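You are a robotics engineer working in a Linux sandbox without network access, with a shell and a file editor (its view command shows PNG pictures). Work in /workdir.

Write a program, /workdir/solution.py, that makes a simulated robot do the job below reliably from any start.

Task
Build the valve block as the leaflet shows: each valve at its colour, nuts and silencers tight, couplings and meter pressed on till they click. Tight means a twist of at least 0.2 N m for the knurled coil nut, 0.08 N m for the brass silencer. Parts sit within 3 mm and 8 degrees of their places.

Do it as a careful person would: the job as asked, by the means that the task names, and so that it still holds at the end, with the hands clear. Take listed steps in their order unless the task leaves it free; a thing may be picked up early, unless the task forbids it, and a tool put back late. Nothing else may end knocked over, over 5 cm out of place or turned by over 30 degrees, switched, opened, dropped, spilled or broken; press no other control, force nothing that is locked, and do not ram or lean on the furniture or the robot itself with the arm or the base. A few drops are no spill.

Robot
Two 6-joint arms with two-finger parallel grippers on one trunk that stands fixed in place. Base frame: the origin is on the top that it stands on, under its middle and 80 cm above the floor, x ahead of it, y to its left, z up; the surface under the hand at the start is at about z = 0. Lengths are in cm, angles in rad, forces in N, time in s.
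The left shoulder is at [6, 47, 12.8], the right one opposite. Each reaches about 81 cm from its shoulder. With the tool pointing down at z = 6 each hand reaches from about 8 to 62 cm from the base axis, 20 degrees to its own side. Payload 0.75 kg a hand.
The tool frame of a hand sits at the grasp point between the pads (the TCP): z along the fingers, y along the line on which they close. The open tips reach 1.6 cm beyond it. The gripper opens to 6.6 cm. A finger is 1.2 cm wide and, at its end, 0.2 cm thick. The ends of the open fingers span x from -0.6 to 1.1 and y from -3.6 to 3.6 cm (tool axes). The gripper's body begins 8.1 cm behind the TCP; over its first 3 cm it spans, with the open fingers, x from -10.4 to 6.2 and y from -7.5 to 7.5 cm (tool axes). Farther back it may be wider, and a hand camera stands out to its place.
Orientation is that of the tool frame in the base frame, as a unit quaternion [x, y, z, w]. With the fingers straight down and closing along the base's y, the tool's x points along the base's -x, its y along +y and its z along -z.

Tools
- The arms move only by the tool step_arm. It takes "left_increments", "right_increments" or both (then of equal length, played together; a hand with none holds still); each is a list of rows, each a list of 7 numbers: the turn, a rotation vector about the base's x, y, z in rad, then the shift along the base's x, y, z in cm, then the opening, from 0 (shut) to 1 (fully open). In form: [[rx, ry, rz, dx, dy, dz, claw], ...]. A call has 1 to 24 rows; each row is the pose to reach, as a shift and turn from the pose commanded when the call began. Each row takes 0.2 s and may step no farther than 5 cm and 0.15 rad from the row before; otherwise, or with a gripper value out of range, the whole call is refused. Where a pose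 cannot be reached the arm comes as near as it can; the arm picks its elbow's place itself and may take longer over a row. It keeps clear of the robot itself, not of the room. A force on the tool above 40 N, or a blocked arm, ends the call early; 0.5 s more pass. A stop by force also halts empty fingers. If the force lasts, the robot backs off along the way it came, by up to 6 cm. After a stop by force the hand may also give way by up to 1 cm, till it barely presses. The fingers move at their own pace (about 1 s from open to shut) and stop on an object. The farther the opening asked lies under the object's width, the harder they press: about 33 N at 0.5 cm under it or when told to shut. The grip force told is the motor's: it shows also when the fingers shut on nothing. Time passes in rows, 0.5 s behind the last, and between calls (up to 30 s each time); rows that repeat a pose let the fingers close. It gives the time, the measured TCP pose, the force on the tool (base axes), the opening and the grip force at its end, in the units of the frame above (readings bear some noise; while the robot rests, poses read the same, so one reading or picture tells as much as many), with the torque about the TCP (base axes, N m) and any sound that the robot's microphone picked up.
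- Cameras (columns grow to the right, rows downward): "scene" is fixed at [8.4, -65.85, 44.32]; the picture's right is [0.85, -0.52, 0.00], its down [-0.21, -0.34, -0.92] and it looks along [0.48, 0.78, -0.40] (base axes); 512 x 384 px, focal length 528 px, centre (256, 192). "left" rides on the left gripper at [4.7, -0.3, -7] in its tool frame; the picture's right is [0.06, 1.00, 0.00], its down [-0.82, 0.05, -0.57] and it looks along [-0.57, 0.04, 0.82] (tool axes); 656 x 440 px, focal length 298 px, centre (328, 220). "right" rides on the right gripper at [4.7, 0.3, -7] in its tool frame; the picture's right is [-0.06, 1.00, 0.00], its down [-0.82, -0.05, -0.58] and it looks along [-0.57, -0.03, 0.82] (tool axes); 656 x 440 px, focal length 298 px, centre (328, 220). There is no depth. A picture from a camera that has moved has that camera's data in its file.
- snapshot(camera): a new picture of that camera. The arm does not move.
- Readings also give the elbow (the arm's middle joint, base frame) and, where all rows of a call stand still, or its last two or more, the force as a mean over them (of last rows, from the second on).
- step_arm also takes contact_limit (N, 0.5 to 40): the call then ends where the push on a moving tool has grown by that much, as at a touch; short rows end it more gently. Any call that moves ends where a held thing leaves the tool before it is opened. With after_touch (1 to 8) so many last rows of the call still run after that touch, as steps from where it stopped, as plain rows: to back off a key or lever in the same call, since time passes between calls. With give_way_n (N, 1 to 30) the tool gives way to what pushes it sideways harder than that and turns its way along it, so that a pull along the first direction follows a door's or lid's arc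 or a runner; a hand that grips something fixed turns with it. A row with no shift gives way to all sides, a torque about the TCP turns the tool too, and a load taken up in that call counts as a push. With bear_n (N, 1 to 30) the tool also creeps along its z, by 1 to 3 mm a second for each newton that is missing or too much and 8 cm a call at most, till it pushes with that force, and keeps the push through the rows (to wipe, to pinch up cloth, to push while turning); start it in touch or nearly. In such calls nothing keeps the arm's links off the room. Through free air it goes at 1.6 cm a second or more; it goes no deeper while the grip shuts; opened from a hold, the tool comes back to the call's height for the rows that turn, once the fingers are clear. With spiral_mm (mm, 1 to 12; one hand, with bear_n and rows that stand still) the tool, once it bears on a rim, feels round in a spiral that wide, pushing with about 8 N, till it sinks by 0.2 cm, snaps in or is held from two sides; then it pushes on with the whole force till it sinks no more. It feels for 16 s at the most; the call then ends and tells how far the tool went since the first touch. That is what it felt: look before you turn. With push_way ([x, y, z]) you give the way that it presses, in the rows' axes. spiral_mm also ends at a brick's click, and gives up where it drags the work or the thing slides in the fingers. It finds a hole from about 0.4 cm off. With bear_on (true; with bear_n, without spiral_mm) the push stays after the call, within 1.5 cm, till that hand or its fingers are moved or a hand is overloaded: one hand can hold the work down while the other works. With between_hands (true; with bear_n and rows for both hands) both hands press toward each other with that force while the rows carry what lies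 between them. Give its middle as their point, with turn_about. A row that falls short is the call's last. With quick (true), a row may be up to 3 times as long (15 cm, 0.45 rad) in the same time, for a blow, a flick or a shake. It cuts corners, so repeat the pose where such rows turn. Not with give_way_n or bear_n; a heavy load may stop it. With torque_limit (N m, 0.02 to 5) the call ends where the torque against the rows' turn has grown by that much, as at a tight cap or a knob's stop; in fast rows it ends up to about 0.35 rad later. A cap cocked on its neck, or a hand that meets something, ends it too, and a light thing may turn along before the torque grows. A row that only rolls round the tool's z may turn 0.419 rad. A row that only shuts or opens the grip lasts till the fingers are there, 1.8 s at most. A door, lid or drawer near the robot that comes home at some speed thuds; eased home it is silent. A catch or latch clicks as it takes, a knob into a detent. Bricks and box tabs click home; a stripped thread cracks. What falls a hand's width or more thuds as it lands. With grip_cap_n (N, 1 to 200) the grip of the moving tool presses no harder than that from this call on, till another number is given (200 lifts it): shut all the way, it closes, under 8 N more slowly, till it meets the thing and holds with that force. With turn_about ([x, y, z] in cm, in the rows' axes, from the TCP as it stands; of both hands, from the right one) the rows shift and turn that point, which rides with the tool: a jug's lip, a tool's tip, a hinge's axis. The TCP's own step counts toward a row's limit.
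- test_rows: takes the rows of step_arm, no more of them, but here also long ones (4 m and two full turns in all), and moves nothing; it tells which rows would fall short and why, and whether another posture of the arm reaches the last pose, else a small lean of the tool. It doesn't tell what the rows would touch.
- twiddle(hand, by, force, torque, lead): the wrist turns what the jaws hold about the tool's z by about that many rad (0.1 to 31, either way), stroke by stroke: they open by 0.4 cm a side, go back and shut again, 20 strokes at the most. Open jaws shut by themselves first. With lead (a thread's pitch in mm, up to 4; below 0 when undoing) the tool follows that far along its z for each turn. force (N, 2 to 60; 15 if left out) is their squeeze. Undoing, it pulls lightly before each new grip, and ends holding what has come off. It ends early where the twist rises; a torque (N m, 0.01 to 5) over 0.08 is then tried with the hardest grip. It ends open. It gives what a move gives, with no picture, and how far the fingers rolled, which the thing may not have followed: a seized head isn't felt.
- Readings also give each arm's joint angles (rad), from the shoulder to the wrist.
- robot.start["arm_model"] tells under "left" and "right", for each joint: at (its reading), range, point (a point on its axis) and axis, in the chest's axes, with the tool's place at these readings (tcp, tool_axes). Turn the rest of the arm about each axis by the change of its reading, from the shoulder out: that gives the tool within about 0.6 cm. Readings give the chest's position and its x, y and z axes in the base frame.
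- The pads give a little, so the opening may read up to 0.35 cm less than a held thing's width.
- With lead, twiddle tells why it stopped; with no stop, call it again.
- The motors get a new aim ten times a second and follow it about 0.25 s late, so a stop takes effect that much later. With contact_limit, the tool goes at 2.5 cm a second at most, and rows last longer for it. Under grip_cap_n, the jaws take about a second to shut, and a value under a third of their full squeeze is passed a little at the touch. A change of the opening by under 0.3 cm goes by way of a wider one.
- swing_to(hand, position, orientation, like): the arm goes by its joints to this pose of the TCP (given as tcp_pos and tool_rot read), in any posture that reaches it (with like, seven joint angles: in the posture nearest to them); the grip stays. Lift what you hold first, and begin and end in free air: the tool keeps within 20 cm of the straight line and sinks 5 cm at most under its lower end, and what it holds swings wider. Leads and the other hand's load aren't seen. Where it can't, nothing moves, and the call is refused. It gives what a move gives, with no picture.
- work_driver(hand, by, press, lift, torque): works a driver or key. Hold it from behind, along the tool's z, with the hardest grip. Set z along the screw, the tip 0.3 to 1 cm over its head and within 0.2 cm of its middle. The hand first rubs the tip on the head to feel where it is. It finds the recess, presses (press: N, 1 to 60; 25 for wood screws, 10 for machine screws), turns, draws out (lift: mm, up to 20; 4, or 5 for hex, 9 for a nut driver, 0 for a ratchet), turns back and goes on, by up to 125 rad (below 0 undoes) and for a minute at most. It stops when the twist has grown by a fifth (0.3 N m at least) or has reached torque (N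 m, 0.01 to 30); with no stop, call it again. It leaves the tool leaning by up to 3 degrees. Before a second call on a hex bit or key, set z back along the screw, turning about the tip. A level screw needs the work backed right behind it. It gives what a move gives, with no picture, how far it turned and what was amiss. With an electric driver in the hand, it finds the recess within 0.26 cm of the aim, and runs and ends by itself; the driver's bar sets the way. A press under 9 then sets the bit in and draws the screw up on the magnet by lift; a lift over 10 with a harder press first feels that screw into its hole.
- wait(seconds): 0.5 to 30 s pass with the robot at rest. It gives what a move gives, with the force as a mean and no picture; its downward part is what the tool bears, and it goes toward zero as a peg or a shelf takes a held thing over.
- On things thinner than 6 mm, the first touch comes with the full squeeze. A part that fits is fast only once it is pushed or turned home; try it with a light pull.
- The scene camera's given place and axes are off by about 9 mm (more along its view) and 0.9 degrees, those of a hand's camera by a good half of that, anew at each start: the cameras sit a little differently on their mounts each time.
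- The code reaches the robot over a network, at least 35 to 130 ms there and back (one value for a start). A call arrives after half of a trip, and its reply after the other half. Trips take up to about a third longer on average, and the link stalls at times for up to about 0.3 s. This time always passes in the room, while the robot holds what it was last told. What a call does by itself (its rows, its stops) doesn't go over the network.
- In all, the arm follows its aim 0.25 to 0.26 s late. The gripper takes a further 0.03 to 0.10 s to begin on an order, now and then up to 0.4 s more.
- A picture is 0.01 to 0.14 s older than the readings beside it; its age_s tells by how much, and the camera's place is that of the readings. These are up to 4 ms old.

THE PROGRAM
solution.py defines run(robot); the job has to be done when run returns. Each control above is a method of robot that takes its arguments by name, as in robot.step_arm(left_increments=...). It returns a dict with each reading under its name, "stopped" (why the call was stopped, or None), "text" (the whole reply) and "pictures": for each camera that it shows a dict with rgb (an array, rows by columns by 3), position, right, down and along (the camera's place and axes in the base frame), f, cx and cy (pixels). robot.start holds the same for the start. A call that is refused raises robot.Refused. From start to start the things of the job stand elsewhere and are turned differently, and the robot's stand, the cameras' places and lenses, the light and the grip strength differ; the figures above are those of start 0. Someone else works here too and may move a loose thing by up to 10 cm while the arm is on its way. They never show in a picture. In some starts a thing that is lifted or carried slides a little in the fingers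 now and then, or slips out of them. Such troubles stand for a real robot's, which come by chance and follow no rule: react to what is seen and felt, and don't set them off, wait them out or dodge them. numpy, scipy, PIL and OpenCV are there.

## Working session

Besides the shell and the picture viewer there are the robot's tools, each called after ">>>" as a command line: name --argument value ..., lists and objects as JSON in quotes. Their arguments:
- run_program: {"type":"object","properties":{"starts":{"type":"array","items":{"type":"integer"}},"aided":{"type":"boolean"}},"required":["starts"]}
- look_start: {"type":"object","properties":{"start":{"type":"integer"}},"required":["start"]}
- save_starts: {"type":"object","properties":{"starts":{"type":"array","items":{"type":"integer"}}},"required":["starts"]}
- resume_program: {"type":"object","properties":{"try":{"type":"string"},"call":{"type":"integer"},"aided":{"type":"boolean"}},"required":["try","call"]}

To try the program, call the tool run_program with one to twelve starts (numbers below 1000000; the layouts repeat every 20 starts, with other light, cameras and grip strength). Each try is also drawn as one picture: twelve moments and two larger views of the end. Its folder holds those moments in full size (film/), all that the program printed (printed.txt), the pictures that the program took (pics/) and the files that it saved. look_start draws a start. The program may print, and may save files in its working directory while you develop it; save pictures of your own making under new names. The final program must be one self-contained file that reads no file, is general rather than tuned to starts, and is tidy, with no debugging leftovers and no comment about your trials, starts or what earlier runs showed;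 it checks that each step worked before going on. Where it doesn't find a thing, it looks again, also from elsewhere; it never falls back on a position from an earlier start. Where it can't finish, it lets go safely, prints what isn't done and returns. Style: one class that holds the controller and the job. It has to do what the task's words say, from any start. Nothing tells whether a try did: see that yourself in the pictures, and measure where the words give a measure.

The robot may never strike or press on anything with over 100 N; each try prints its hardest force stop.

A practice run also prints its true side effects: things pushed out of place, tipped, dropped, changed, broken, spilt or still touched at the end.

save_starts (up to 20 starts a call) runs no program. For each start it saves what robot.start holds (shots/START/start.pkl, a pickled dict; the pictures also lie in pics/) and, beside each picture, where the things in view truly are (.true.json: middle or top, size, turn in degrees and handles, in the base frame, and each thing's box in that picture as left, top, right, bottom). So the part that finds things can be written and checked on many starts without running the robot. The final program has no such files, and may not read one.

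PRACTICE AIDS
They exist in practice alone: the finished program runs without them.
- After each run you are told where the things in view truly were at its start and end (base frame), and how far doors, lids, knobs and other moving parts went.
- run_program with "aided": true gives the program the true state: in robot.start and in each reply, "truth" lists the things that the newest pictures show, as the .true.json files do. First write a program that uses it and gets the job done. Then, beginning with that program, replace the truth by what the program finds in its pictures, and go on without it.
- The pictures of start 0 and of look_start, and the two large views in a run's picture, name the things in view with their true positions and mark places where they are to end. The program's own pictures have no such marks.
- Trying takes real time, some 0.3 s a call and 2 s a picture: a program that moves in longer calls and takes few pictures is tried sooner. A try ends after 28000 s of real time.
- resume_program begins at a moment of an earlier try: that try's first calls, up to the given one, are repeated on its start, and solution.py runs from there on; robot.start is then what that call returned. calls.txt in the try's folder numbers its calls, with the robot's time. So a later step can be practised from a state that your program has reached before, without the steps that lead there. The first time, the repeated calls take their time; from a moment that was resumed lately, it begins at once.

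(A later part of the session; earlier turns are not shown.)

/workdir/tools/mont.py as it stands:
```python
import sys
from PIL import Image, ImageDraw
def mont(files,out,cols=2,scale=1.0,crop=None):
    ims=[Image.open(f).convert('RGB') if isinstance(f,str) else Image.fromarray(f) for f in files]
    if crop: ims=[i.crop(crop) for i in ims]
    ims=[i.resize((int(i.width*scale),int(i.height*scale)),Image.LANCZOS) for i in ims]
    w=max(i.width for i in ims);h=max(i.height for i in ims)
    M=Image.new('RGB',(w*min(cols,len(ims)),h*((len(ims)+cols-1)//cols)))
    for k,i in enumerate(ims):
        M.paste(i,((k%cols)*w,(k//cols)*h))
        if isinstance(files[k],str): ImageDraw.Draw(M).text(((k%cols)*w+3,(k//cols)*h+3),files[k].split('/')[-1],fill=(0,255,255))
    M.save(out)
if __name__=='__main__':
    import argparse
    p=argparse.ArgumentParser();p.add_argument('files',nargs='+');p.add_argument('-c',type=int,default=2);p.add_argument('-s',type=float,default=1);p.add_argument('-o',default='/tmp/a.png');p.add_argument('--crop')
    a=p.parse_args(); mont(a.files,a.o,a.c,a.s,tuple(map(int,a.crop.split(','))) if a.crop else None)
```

View /tmp/a.png

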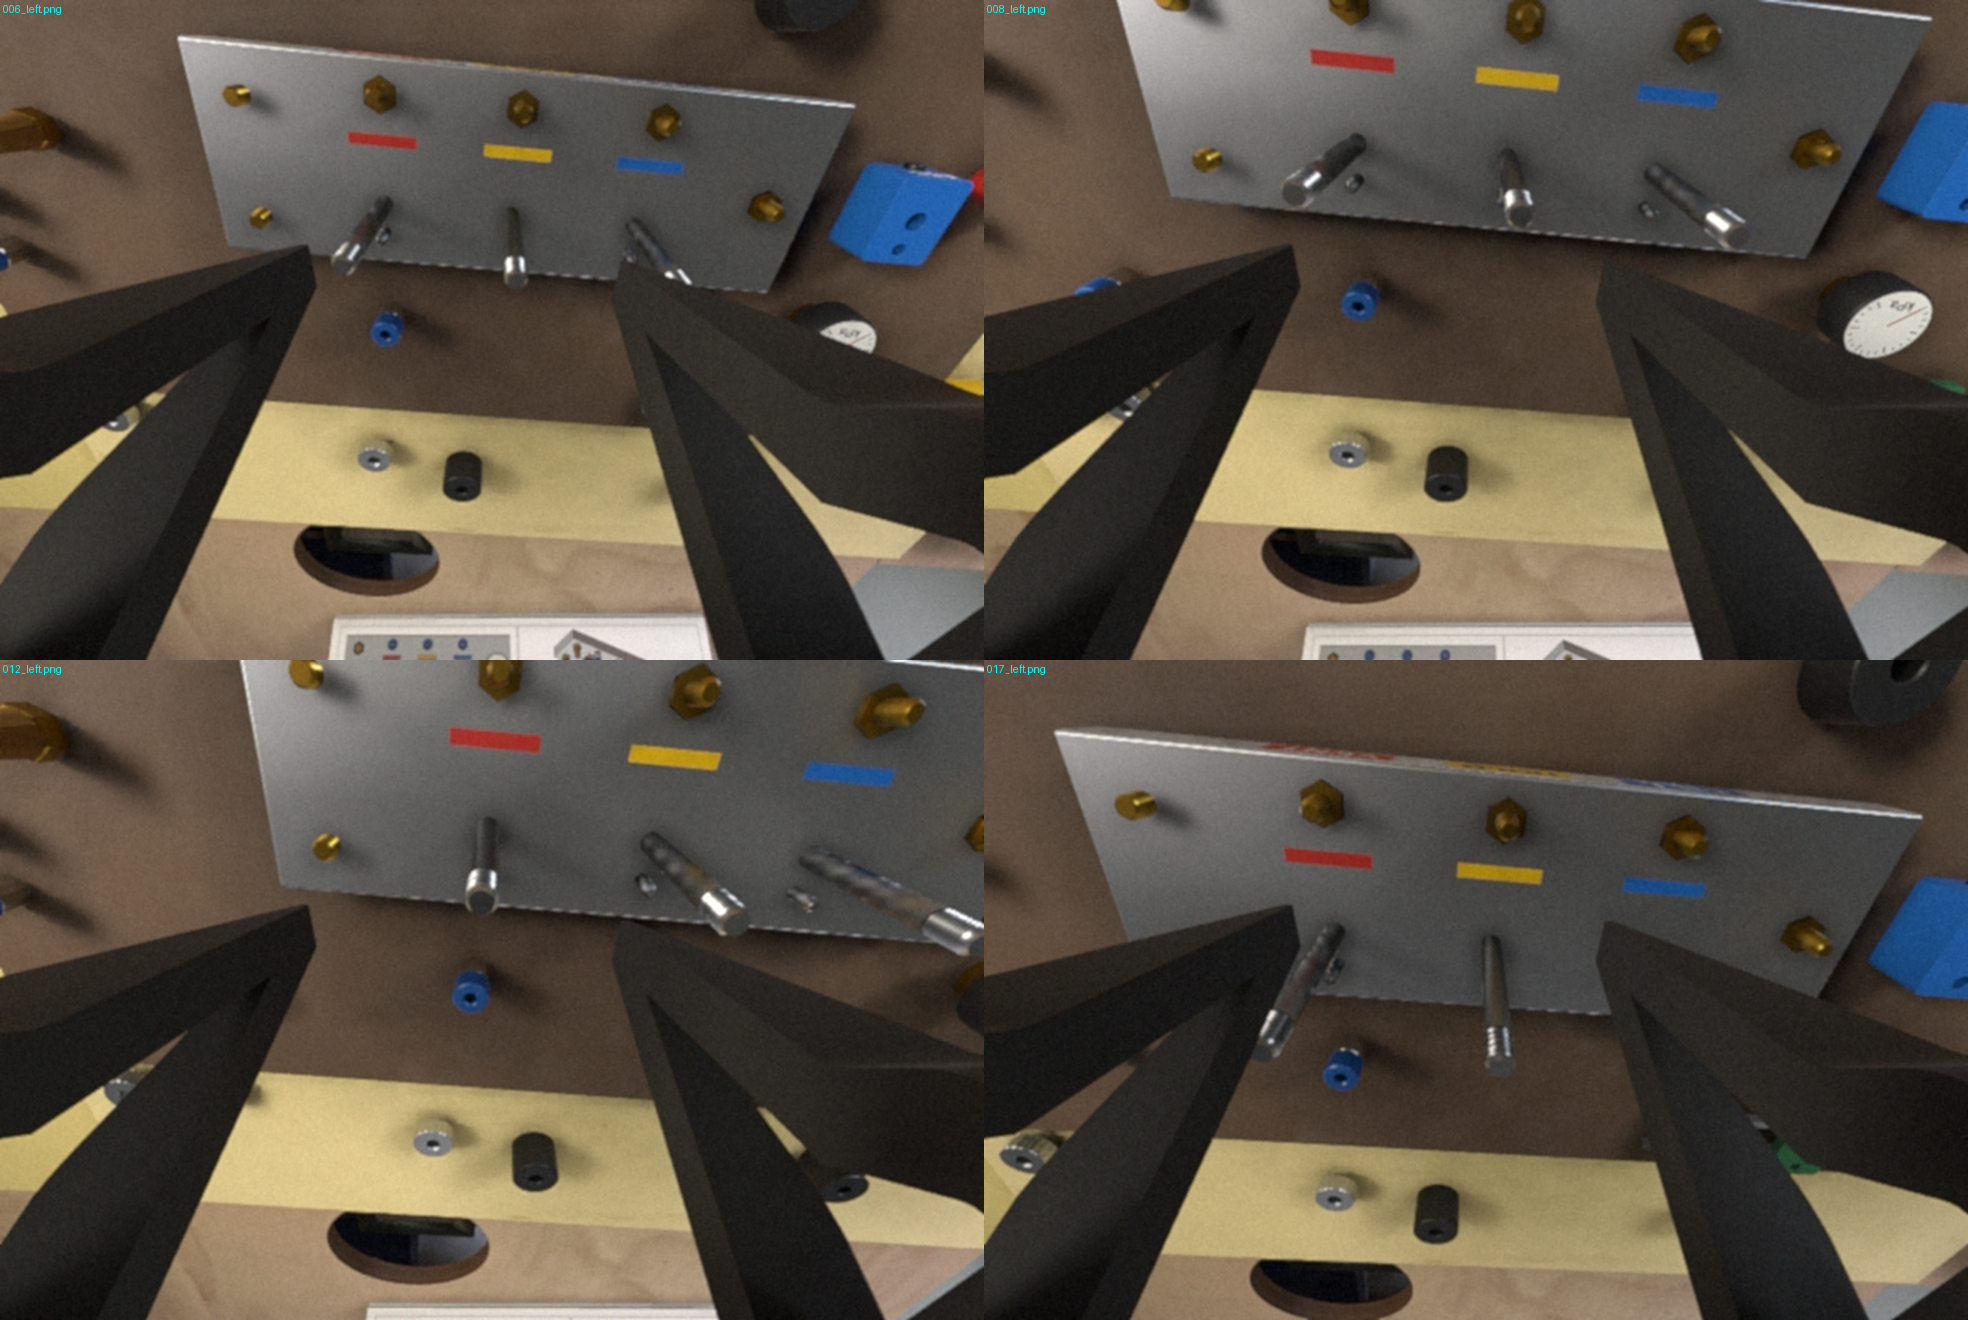

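```bash
cd /workdir; mkdir -p dev; cat > dev/basic.py <<'EOF'
import numpy as np, time, os, pickle
from scipy.spatial.transform import Rotation as Rot
DOWN=Rot.from_quat([0,1,0,0])
def ori(yaw=0,pitch=0,roll=0):
    "yaw about z; pitch>0: fingers point forward (camera looks more level)"
    return Rot.from_euler('z',yaw,degrees=True)*Rot.from_euler('y',-pitch,degrees=True)*Rot.from_euler('x',roll,degrees=True)*DOWN
class A:
    def __init__(s,robot):
        s.r=robot; s.last=robot.start
        s.p={h:np.array(robot.start[h+'_tcp_pos']) for h in('left','right')}
        s.R={h:Rot.from_quat(robot.start[h+'_tool_rot']) for h in('left','right')}
        s.g={'left':1,'right':1}; s.log=[]; s.verbose=True
    def go(s,h,p,R=None,g=None,hold=1,v=3,**kw):
        p=np.array(p,float); g=s.g[h] if g is None else g; R=s.R[h] if R is None else R
        while True:
            d=p-s.p[h]; rv=(R*s.R[h].inv()).as_rotvec()
            n=max(1,int(np.ceil(max(np.linalg.norm(d)/v,np.linalg.norm(rv)/0.13))))
            m=min(n,24-hold)
            rows=[list(rv*k/n)+list(d*k/n)+[g] for k in range(1,m+1)]
            if m==n: rows+= [rows[-1]]*hold
            o=s.r.step_arm(**{h+'_increments':[[float(v) for v in r] for r in rows]},**kw)
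            s.p[h]=s.p[h]+d*m/n; s.R[h]=Rot.from_rotvec(rv*m/n)*s.R[h]; s.g[h]=g; s.last=o
            if m==n or o['stopped']: break
        e=(Rot.from_quat(o[h+'_tool_rot'])*R.inv()).as_rotvec()
        if s.verbose: print(h,'t',o['t'],'cmd',np.round(p,2),'err',np.round(np.array(o[h+'_tcp_pos'])-p,2),np.round(np.degrees(e),1),'F',o[h+'_ft_force'],'w',o[h+'_grip_width'],o['stopped'] or '')
        extra=[l for l in o['text'].split('\n') if not l.startswith(('left_','right_','chest','t:','left joints','right joints'))]
        if extra: print('   >>',extra)
        return o
    def snap(s,c,tag=''):
        o=s.r.snapshot(camera=c)
        s.log.append(dict(cam=c,tag=tag,pic=o['pictures'][c],read={k:v for k,v in s.last.items() if k not in('pictures','truth')},truth=o.get('truth'),cmd={h:(s.p[h].copy(),s.R[h].as_quat()) for h in s.p}))
        return o['pictures'][c]
    def save(s):
        pickle.dump(dict(start=s.r.start,log=s.log),open('log.pkl','wb'))
EOF
cat > solution.py <<'EOF'
import sys; sys.path.insert(0,'/workdir/dev')
from basic import *
def run(robot):
    a=A(robot)
    a.go('right',[25,-35,24],DOWN)
    V=[([33,8,24],0,0,0),([33,3,20],0,0,0),([30,3,17],0,0,0),([30,8,16],0,0,0),([33,0,16],0,0,0),([28,3,16],0,15,0),([26,3,14],0,30,0),([24,4,12],0,45,0),([22,4,9],0,50,0),
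       ([28,4,16],0,20,0),([37,4,18],0,-20,0),([33,10,18],-45,0,0),([33,12,16],-90,0,0),([33,15,15],-90,20,0),([33,20,12],-90,40,0),([33,12,18],-90,0,0),([36,8,18],-135,0,0),([36,4,18],-175,0,0),([34,4,20],-90,0,0),([32,3,20],0,0,0),([31,0,18],45,0,0),([31,2,20],0,0,0),
       ([31,12,18],0,0,-20),([31,2,18],0,0,15)]
    for p,y,pi,r in V:
        a.go('left',p,ori(y,pi,r),hold=2); a.snap('left')
    a.go('left',[25,35,24],DOWN)
    V=[([30,-5,24],0,0,0),([31,0,20],0,0,0),([30,0,16],0,0,0),([30,-5,16],0,0,0),([26,0,14],0,30,0),([33,-4,17],45,0,0),([33,-5,16],90,0,0),([33,-10,15],90,20,0),([33,-14,12],90,40,0),([33,-4,20],90,0,0),([36,-2,18],135,0,0),([31,-2,20],0,0,0)]
    for p,y,pi,r in V:
        a.go('right',p,ori(y,pi,r),hold=2); a.snap('right')
    a.save()
EOF
```

```text
(no output)
```

>>> run_program --starts '[0]' --aided true

```text
start 0: the program ran to its end; ended at 87 s after 74 calls; force stops 0; side effects: none; picture: runs/004_start0/film.png
truly, at the start (base frame, cm): valve gasket middle [47.1, 31.0, 3.3], turned -90.0 degrees; blue valve middle [33.6, 24.0, 3.6], turned -90.0 degrees; solenoid coil middle [25.2, 15.6, 3.6], turned -3.0 degrees; valve gasket middle [47.1, 24.5, 3.3], turned -90.0 degrees; yellow valve middle [46.2, 37.9, 2.7], turned 2.0 degrees; solenoid coil middle [55.5, 23.5, 2.7], turned 85.0 degrees; valve gasket middle [47.1, 18.0, 3.3], turned -90.0 degrees; red valve middle [31.2, 30.1, 3.6], turned -118.0 degrees; solenoid coil middle [56.4, 3.7, 2.7], turned 174.0 degrees; knurled coil nut middle [55.1, -3.0, 2.1], turned 32.0 degrees; outlet coupling middle [42.3, -1.2, 3.6], turned 26.0 degrees; knurled coil nut middle [52.2, -16.5, 2.1], turned -11.0 degrees; outlet coupling middle [43.3,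 -13.8, 3.6], turned -4.0 degrees; knurled coil nut middle [52.6, -21.2, 2.1], turned -89.0 degrees; outlet coupling middle [40.0, -22.1, 3.6], turned -90.0 degrees; brass silencer middle [33.5, -17.8, 3.8], turned 98.0 degrees
truly, at the end (base frame, cm): valve gasket middle [47.1, 31.0, 3.3], turned -90.0 degrees; blue valve middle [33.6, 24.0, 3.6], turned -90.0 degrees; solenoid coil middle [25.2, 15.6, 3.6], turned -3.0 degrees; valve gasket middle [47.1, 24.5, 3.3], turned -90.0 degrees; yellow valve middle [46.2, 37.9, 2.7], turned 2.0 degrees; solenoid coil middle [55.5, 23.5, 2.7], turned 85.0 degrees; valve gasket middle [47.1, 18.0, 3.3], turned -90.0 degrees; red valve middle [31.2, 30.1, 3.6], turned -118.0 degrees; solenoid coil middle [56.4, 3.7, 2.7], turned 174.0 degrees; knurled coil nut middle [55.1, -3.0, 2.1], turned 32.0 degrees; outlet coupling middle [42.3, -1.2, 3.6], turned 26.0 degrees; knurled coil nut middle [52.2, -16.5, 2.1], turned -11.0 degrees; outlet coupling middle [43.3, -13.8, 3.6], turned -4.0 degrees; knurled coil nut middle [52.6, -21.2, 2.1], turned -89.0 degrees; outlet coupling middle [40.0, -22.1, 3.6], turned -90.0 degrees; brass silencer middle [33.5, -17.8, 3.8], turned 98.0 degrees
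w 6.59 
left t 27.0 cmd [33. 12. 16.] err [-0.99  0.1  -0.92] [-3.1  1.8 -0. ] F [7.6, -9.7, -0.1] w 6.59 
left t 28.8 cmd [33. 15. 15.] err [-1.05  0.21 -0.77] [-3.3  1.8 -0.2] F [7.2, -6.7, 0.4] w 6.59 
left t 30.5 cmd [33. 20. 12.] err [-1.26  0.27 -0.59] [-3.9  1.8 -0.6] F [8.6, -3.1, -1.9] w 6.59 
left t 32.9 cmd [33. 12. 18.] err [-1.13  0.46 -0.18] [-4.2  1.3  0.2] F [-5.3, 7.6, -3.3] w 6.59 
left t 35.4 cmd [36.  8. 18.] err [-1.16  0.24 -0.4 ] [-1.9  4.4  0.2] F [-8.0, 9.1, -4.1] w 6.59 
left t 37.8 cmd [36.  4. 18.] err [-0.97  0.29 -0.41] [1.1 5.4 0.4] F [-0.4, -0.4, 2.6] w 6.59 
left t 41.3 cmd [34.  4. 20.] err [-0.99  0.04 -1.51] [-2.8  1.8 -0.1] F [10.5, -14.4, 4.0] w 6.59 
left t 45.0 cmd [32.  3. 20.] err [-1.09  0.25 -0.46] [ 0.1 -4.1 -0.2] F [-5.9, 10.3, -4.2] w 6.59 
left t 47.6 cmd [31.  0. 18.] err [-0.92  0.22 -0.54] [ 3.6 -3.5 -0. ] F [-6.6, 14.6, -4.9] w 6.59 
left t 50.1 cmd [31.  2. 20.] err [-0.99  0.1  -1.53] [ 1.3 -3.8  0. ] F [8.1, -16.6, 3.0] w 6.59 
left t 52.1 cmd [31. 12. 18.] err [-0.9   0.27 -0.85] [ 0.9 -3.4  1.9] F [5.9, -7.4, 0.5] w 6.59 
left t 54.2 cmd [31.  2. 18.] err [-1.15  0.26 -0.41] [ 0.1 -4.1 -1.2] F [-7.0, 15.5, -5.0] w 6.59 
left t 57.6 cmd [25. 35. 24.] err [-1.13  0.14  0.09] [-0.3 -4.4  0.2] F [3.9, -3.7, 1.2] w 6.59 
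right t 60.8 cmd [30. -5. 24.] err [-0.06  0.16  0.  ] [-0.1  0.   0.2] F [-6.9, -13.6, -8.0] w 6.59 
right t 62.5 cmd [31.  0. 20.] err [ 0.07  0.01 -0.05] [-0.2  0.   0.1] F [-8.2, -16.1, -6.8] w 6.59 
right t 64.1 cmd [30.  0. 16.] err [-0.1   0.12 -1.17] [-1.3  0.5  0.1] F [9.8, 19.4, 4.5] w 6.59 
right t 65.6 cmd [30. -5. 16.] err [-0.03  0.11 -0.96] [-1.1  0.5 -0.1] F [7.7, 14.7, 2.7] w 6.59 
right t 67.8 cmd [26.  0. 14.] err [-0.07 -0.18  0.53] [ 0.4 -0.2  0.5] F [0.7, 1.3, 4.0] w 6.59 
right t 70.5 cmd [33. -4. 17.] err [-0.02 -0.29  0.04] [ 0.2  0.4 -0.2] F [-6.2, -9.1, -3.5] w 6.59 
right t 73.1 cmd [33. -5. 16.] err [-0.12  0.09 -0.71] [-1.   1.9  0. ] F [5.9, 10.5, 1.8] w 6.59 
right t 74.8 cmd [ 33. -10.  15.] err [-0.14  0.08 -0.45] [-0.6  1.9  0.2] F [8.5, 7.6, 0.8] w 6.59 
right t 76.5 cmd [ 33. -14.  12.] err [-0.08 -0.13 -0.23] [-0.3  2.   0.6] F [7.9, 5.3, -0.9] w 6.59 
right t 78.9 cmd [33. -4. 20.] err [ 0.01 -0.24 -0.04] [-0.1  1.7  0. ] F [-8.5, -13.8, -5.4] w 6.59 
right t 81.4 cmd [36. -2. 18.] err [-0.2   0.01 -0.1 ] [-1.3  1.8 -0.3] F [-10.0, -14.7, -6.0] w 6.59 
right t 86.4 cmd [31. -2. 20.] err [ 0.01  0.18 -1.03] [-1.   0.3  0. ] F [7.3, 14.4, 2.9] w 6.59
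```

```bash
cd /workdir; head -16 runs/004_start0/printed.txt; cat > tools/showlog.py <<'EOF'
import sys,pickle; sys.path.insert(0,'/workdir/tools')
from mont import mont
import cv2,numpy as np
L=pickle.load(open(sys.argv[1]+'/log.pkl','rb'))['log']
idx=eval(sys.argv[2]); cols=int(sys.argv[3]); sc=float(sys.argv[4])
crop=tuple(map(int,sys.argv[5].split(','))) if len(sys.argv)>5 else None
ims=[]
for i in idx:
    im=np.ascontiguousarray(L[i]['pic']['rgb']).copy()
    if crop: im=im[crop[1]:crop[3],crop[0]:crop[2]].copy()
    im=cv2.resize(im,None,fx=sc,fy=sc,interpolation=cv2.INTER_CUBIC if sc>1 else cv2.INTER_AREA)
    cv2.putText(im,f"{i} {L[i]['tag']}",(3,14),0,0.5,(0,255,255),1); ims.append(im)
mont(ims,'/tmp/a.png',cols)
EOF
python3 tools/showlog.py runs/004_start0 "[1,5,6,7,8,10,12,13,14,16,17,32]" 3 1
```

```text
right t 2.6 cmd [ 25. -35.  24.] err [0.17 0.15 0.86] [ 0.5 -0.2 -0.1] F [5.0, 4.3, 2.5] w 6.59 
left t 4.4 cmd [33.  8. 24.] err [-0.2   0.31 -0.04] [ 0.2  0.  -0.1] F [-6.9, 10.5, -5.8] w 6.59 
left t 6.2 cmd [33.  3. 20.] err [-0.19  0.32  0.02] [ 0.6  0.3 -0.1] F [-8.1, 10.8, -4.0] w 6.59 
left t 7.7 cmd [30.  3. 17.] err [ 0.04 -0.05 -1.25] [ 1.4  0.7 -0.1] F [8.4, -15.6, 1.8] w 6.59 
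left t 9.3 cmd [30.  8. 16.] err [ 0.04 -0.17 -0.91] [1.1 0.6 0.2] F [7.6, -11.5, 1.7] w 6.59 
left t 11.0 cmd [33.  0. 16.] err [-0.07  0.2  -0.35] [0.2 0.1 0. ] F [-8.4, 14.7, -5.6] w 6.59 
left t 12.8 cmd [28.  3. 16.] err [-0.26 -0.06 -1.12] [ 1.3  0.6 -0.4] F [5.0, -13.0, 2.7] w 6.59 
left t 14.5 cmd [26.  3. 14.] err [-0.12  0.   -1.02] [ 1.3  0.5 -0.1] F [2.7, -12.4, -0.3] w 6.59 
left t 16.2 cmd [24.  4. 12.] err [ 0.02  0.01 -0.59] [ 0.7  0.2 -0.2] F [1.3, -7.1, -1.4] w 6.59 
left t 17.8 cmd [22.  4.  9.] err [-0.14  0.12  0.33] [-0.3 -0.1 -0.4] F [0.7, 0.0, 2.2] w 6.59 
left t 19.9 cmd [28.  4. 16.] err [-0.04  0.23 -0.16] [ 0.2 -0.3  0. ] F [-3.4, 9.0, -2.9] w 6.59 
left t 21.9 cmd [37.  4. 18.] err [-0.79  0.28 -0.43] [ 0.1 -4.4  0.3] F [-3.5, 4.7, -0.7] w 6.59 
   >> ['left hand out of reach, approached as far as the arm can: row 6 (row 6: the arm is stretched; short by 1.0 cm and 0.07 rad)']
left t 24.5 cmd [33. 10. 18.] err [-1.04  0.23 -1.11] [-2.1 -1.7  0.4] F [7.4, -9.9, 1.5] w 6.59 
left t 27.0 cmd [33. 12. 16.] err [-0.99  0.1  -0.92] [-3.1  1.8 -0. ] F [7.6, -9.7, -0.1] w 6.59 
left t 28.8 cmd [33. 15. 15.] err [-1.05  0.21 -0.77] [-3.3  1.8 -0.2] F [7.2, -6.7, 0.4] w 6.59 
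```

View /tmp/a.png

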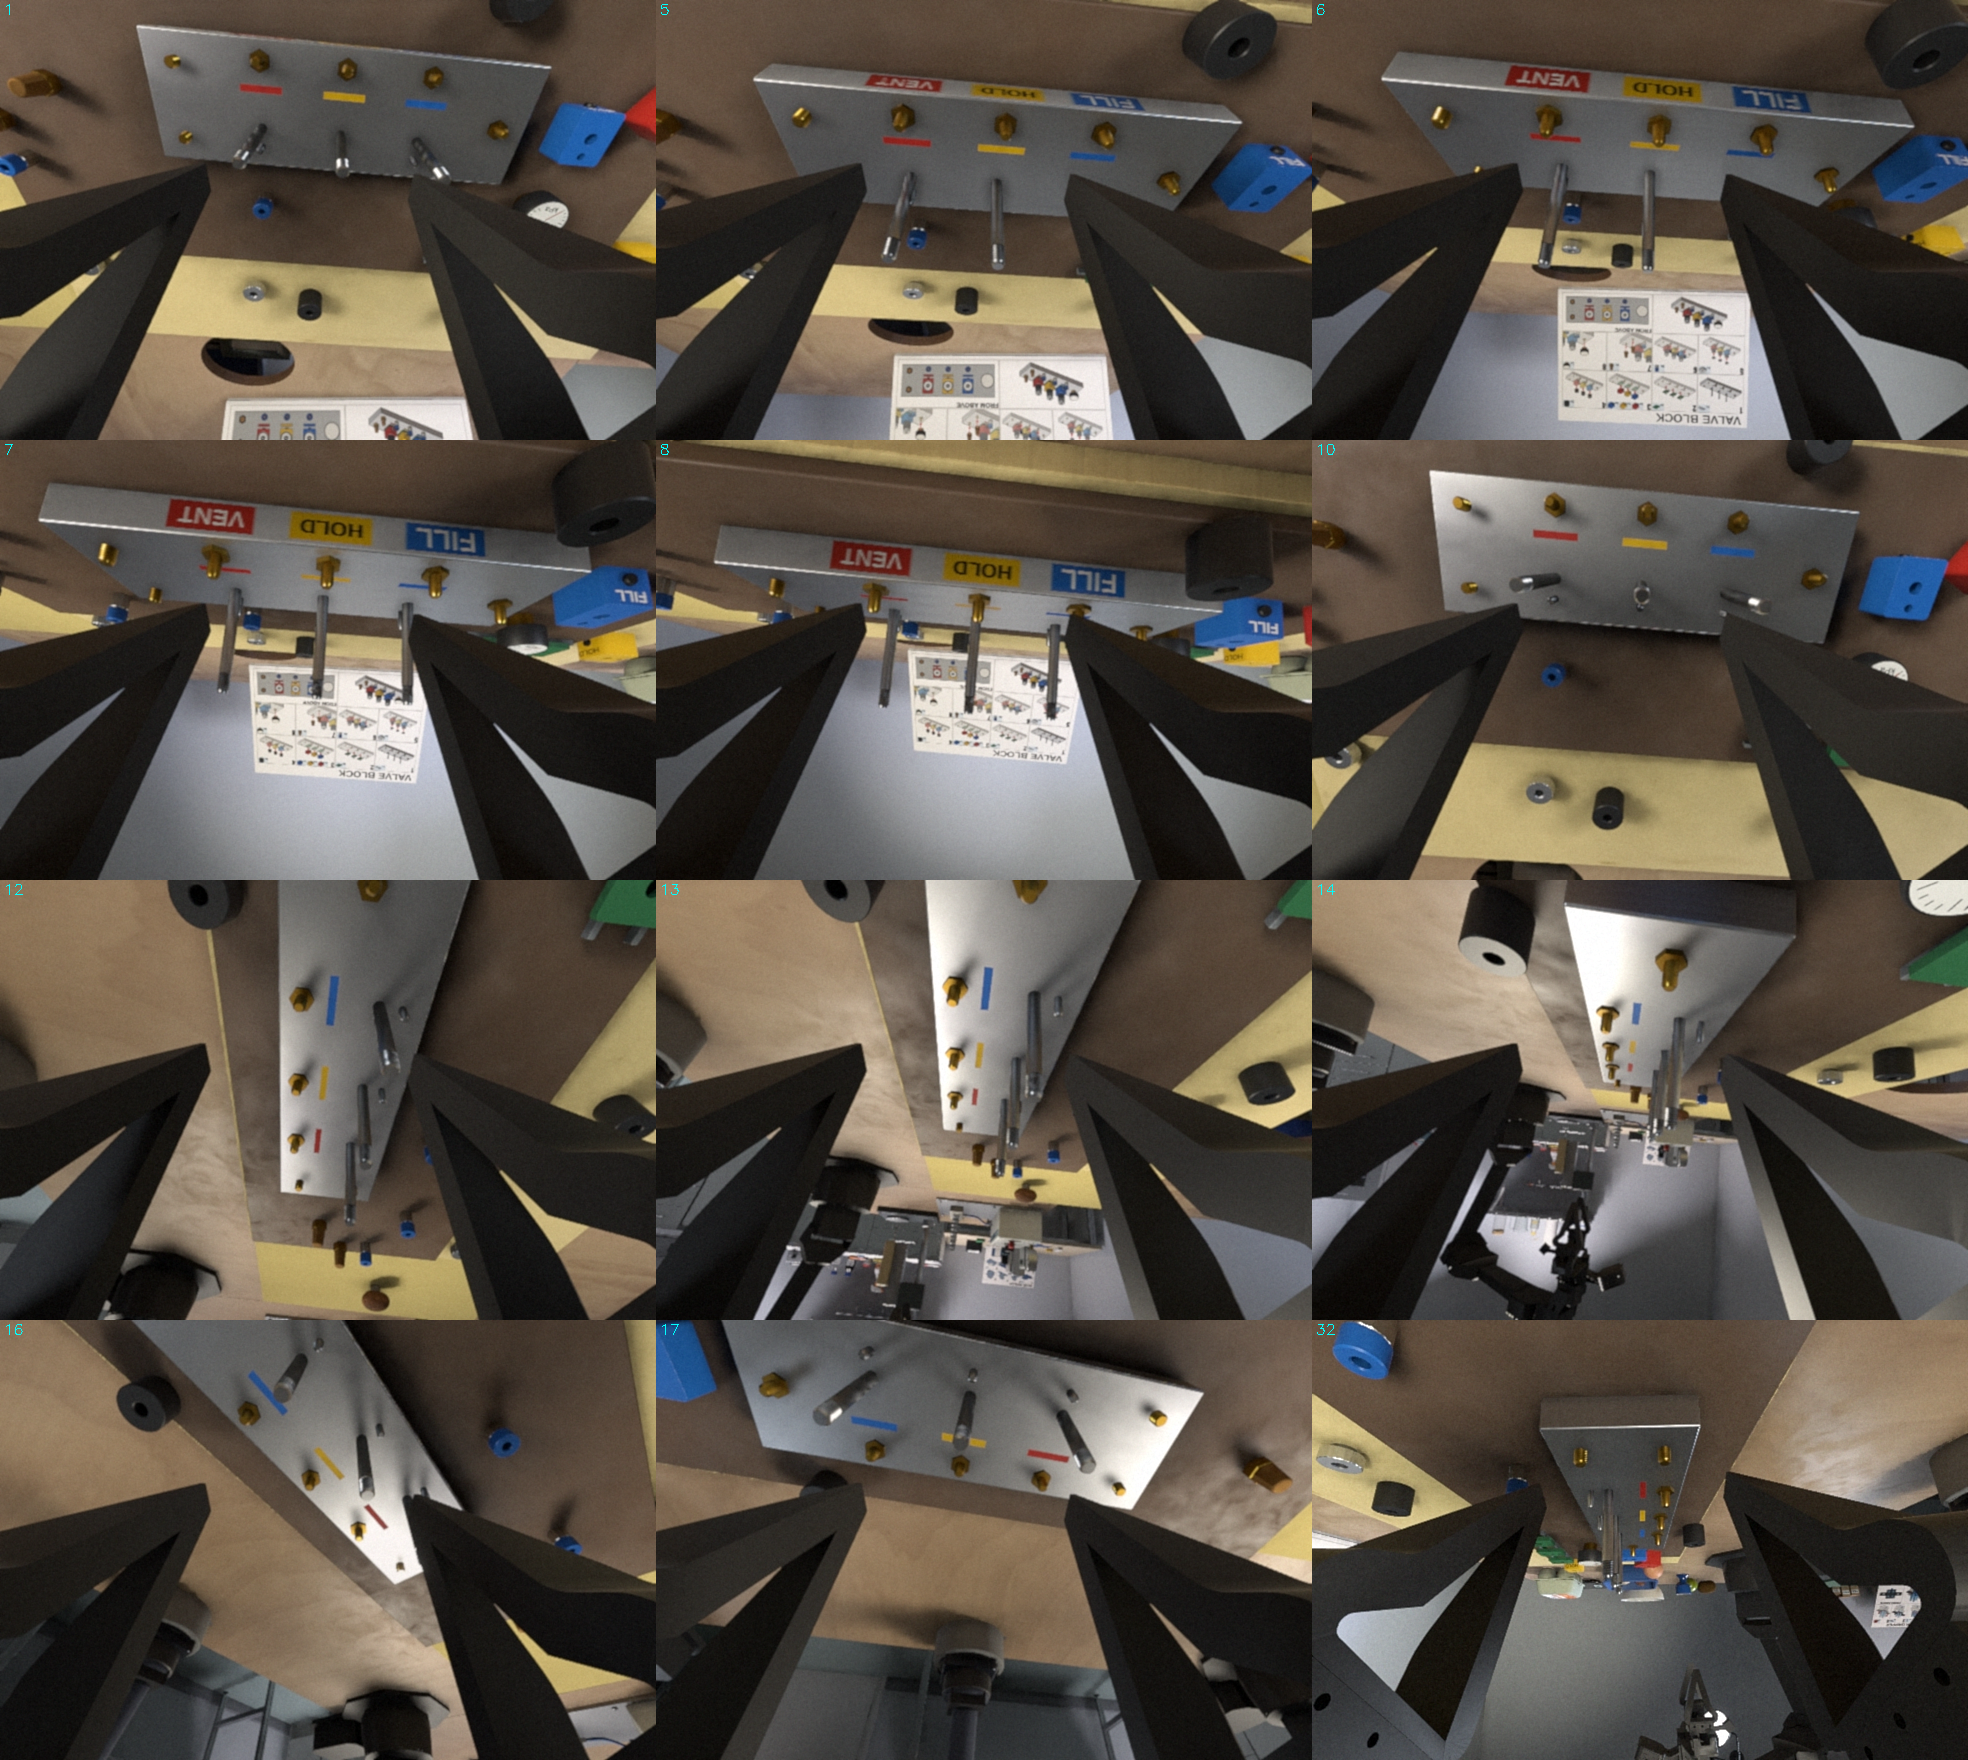

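```bash
cd /workdir; cat > tools/zoom.py <<'EOF'
import sys,pickle,cv2,numpy as np
def zoom(im,box,sc,step=20,gain=1.0):
    x0,y0,x1,y1=box
    c=np.clip(im[y0:y1,x0:x1].astype(float)*gain,0,255).astype(np.uint8)
    c=cv2.resize(c,None,fx=sc,fy=sc,interpolation=cv2.INTER_CUBIC)
    if step:
      for x in range((x0//step+1)*step,x1,step):
        X=int((x-x0+.5)*sc); cv2.line(c,(X,0),(X,8),(0,255,255)); cv2.putText(c,str(x),(X-12,20),0,0.4,(0,255,255))
      for y in range((y0//step+1)*step,y1,step):
        Y=int((y-y0+.5)*sc); cv2.line(c,(0,Y),(8,Y),(0,255,255)); cv2.putText(c,str(y),(10,Y+4),0,0.4,(0,255,255))
    return c
if __name__=='__main__':
    L=pickle.load(open(sys.argv[1]+'/log.pkl','rb'))['log']
    outs=[]
    for a in sys.argv[3:]:
        v=list(map(int,a.split(','))); outs.append(zoom(L[v[0]]['pic']['rgb'],v[1:],float(sys.argv[2])))
    W=max(o.shape[1] for o in outs)
    o=np.vstack([np.pad(o,((0,0),(0,W-o.shape[1]),(0,0))) for o in outs])
    cv2.imwrite('/tmp/a.png',o[...,::-1])
EOF
python3 tools/zoom.py runs/004_start0 4 1,120,10,570,200 7,30,30,520,280
```

```text
(no output)
```

View /tmp/a.png

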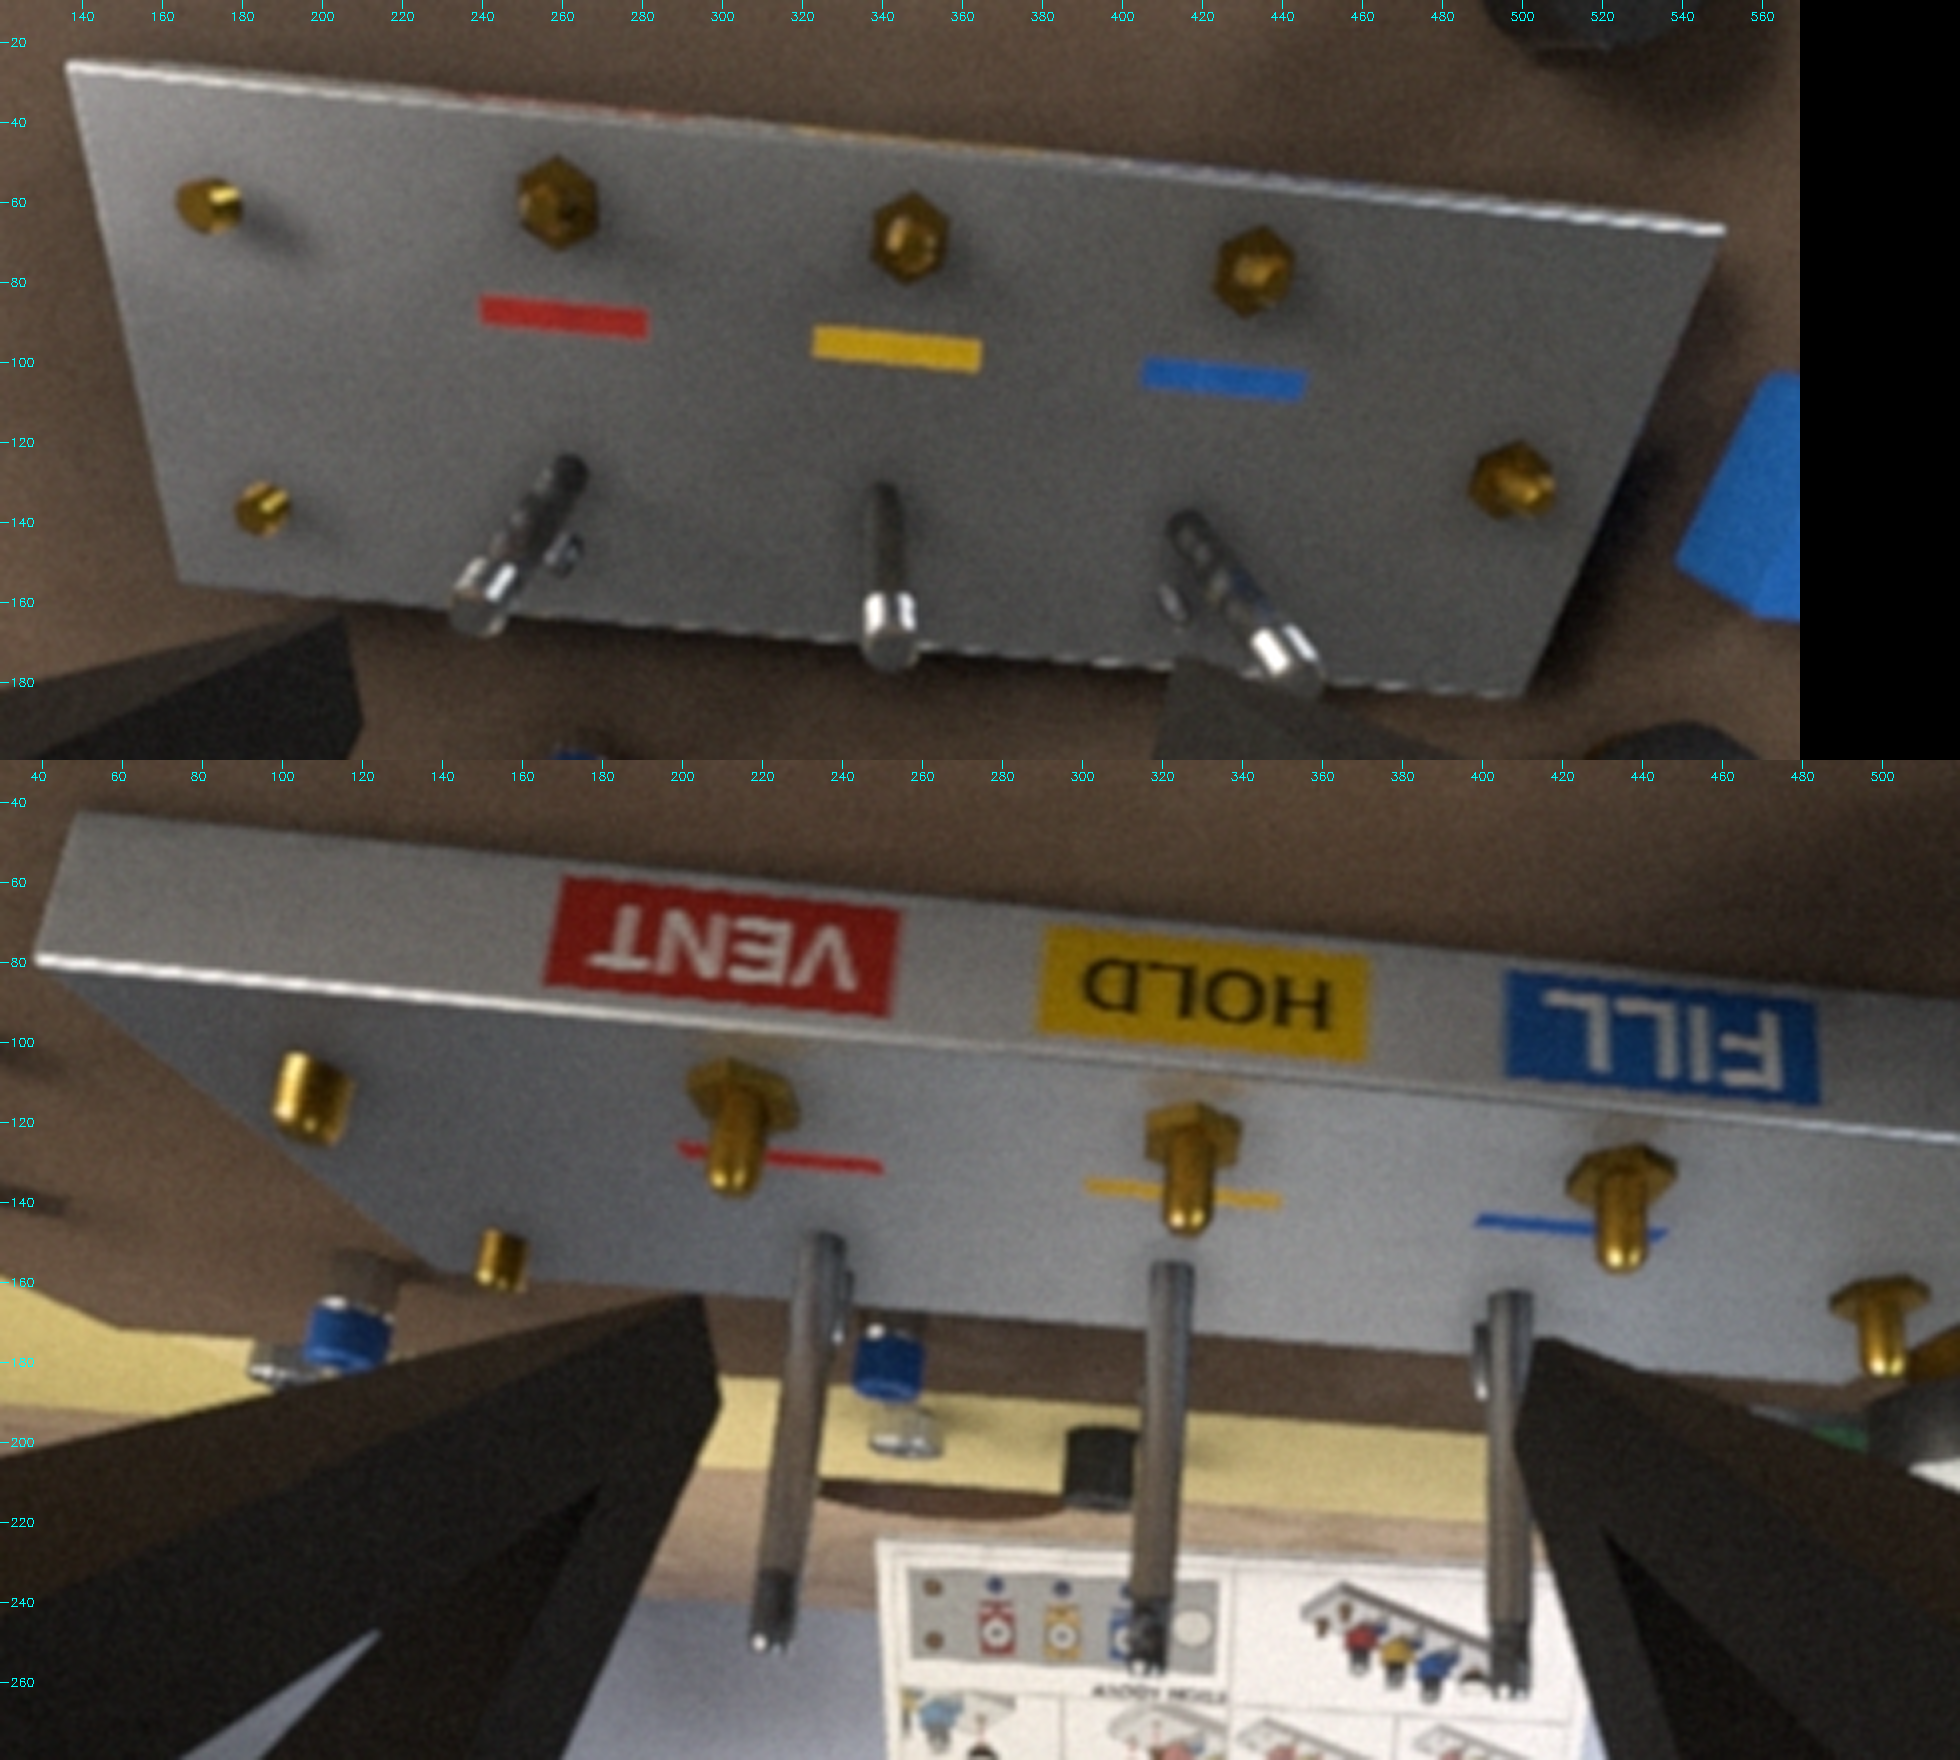

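```bash
cd /workdir; cat > tools/ba0.py <<'EOF'
import pickle,numpy as np
from scipy.optimize import least_squares
from scipy.spatial.transform import Rotation as Rot
L=pickle.load(open('runs/004_start0/log.pkl','rb'))['log']
P0=dict(x0=-6,x1=3,y0=-10,y1=11,H=2,mx=-2.7,mw=.25,ml=1.2,nx=-4.3,nh=1.5,gx=-.5,gy=9,sy=-10,s1=-4,s2=1,sh=.8,st=6.5,dx=1.3,dh=1,lz0=-1.7,lz1=-.3,ll=1.7,hh=.2)
K=list(P0); PITCH=5.0
def pts(p):
    g=type('o',(),p); T=PITCH
    a=[((g.x0,g.y0,0),(66,60)),((g.x0,g.y1,0),(1725,226)),((g.x1,g.y0,0),(180,582)),((g.x1,g.y1,0),(1523,700))]
    for k,c in zip((-1,0,1),[[(481,295),(648,310),(648,340),(481,324)],[(813,326),(982,341),(980,372),(812,356)],[(1143,357),(1308,372),(1303,402),(1141,387)]]):
        for (sx,sy),u in zip([(-1,-1),(-1,1),(1,1),(1,-1)],c): a.append(((g.mx+sx*g.mw,k*T+sy*g.ml,0),u))
    for k,u in zip((-1,0,1),[(558,203),(910,237),(1253,271)]): a.append(((g.nx,k*T,g.hh),u))
    a+=[((g.gx,g.gy,g.hh),(1510,480)),((g.s1,g.sy,g.sh),(200,205)),((g.s1,g.sy,0),(218,207)),((g.s2,g.sy,g.sh),(258,512)),((g.s2,g.sy,0),(268,505))]
    for k,u,v in zip((-1,0,1),[(568,474),(884,500),(1186,528)],[(477,611),(889,645),(1298,678)]): a+=[((0,k*T,0),u),((0,k*T,g.st),v)]
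    a+=[((g.dx,-T,0),(570,546)),((g.dx,-T,g.dh),(563,562)),((g.dx,T,0),(1170,597)),((g.dx,T,g.dh),(1177,612))]
    b=[((g.x0,g.y0,0),(34,962)),((g.x0,g.y0,-g.H),(77,812)),((g.x1,g.y0,0),(430,1270)),((g.x1,g.y1,0),(1845,1385))]
    for k,c in zip((-1,0,1),[[(565,876),(900,909),(890,1018),(543,985)],[(1044,925),(1371,957),(1367,1063),(1035,1031)],[(1506,970),(1815,999),(1821,1106),(1506,1076)]]):
        for (z,sy),u in zip([(g.lz0,-1),(g.lz0,1),(g.lz1,1),(g.lz1,-1)],c): b.append(((g.x0,k*T+sy*g.ll,z),u))
    for k,u,v,w in zip((-1,0,1),[(730,1192),(1187,1231),(1620,1267)],[(773,1648),(1148,1671),(1510,1696)],[(822,1238),(1171,1267),(1510,1296)]): b+=[((g.nx,k*T,g.nh),u),((0,k*T,g.st),v),((0,k*T,0),w)]
    b+=[((g.gx,g.gy,g.nh),(1884,1374)),((g.s1,g.sy,g.sh),(307,1134)),((g.s1,g.sy,0),(318,1065)),((g.s2,g.sy,g.sh),(499,1288)),((g.s2,g.sy,0),(505,1234)),((g.dx,-T,g.dh),(836,1342)),((g.dx,T,g.dh),(1484,1398))]
    A=np.array([q[0] for q in a],float),np.array([q[1] for q in a])/4+[120,10]
    B=np.array([q[0] for q in b],float),(np.array([q[1] for q in b])-[0,760])/4+[30,30]
    return A,B
def cam(i):
    p=L[i]['pic']; return np.array([p['right'],p['down'],p['along']]),p['position']-[36,3,4.3]
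def res(x):
    r=[]
    for j,(X,U) in enumerate(pts(dict(zip(K,x[12:])))):
        R,t=cam([1,7][j]); R=R@Rot.from_rotvec(x[6*j:6*j+3]).as_matrix().T; c=(X-t-x[6*j+3:6*j+6])@R.T
        r.append((c[:,:2]/c[:,2:]*297.8+[328,220]-U).ravel())
    return np.concatenate(r)
s=least_squares(res,np.r_[np.zeros(12),list(P0.values())])
print(np.sqrt(np.mean(s.fun**2)),np.round(np.degrees(s.x[:3]),1),np.round(s.x[3:6],2),np.round(np.degrees(s.x[6:9]),1),np.round(s.x[9:12],2)); print({k:round(v,2) for k,v in zip(K,s.x[12:].tolist())})
EOF
python3 tools/ba0.py
```

```text
0.5598132764040143 [-1.3  2.3  1.5] [ 2.3  -1.04 -3.5 ] [-1.7  2.1  1.8] [ 4.16 -1.26 -1.48]
{'x0': -4.97, 'x1': 2.41, 'y0': -11.65, 'y1': 11.63, 'H': 1.75, 'mx': -2.32, 'mw': 0.21, 'ml': 1.27, 'nx': -3.85, 'nh': 1.25, 'gx': -1.27, 'gy': 9.82, 'sy': -9.85, 's1': -3.42, 's2': 0.88, 'sh': 0.76, 'st': 5.84, 'dx': 1.15, 'dh': 1.1, 'lz0': -1.58, 'lz1': -0.29, 'll': 1.75, 'hh': 0.21}
```

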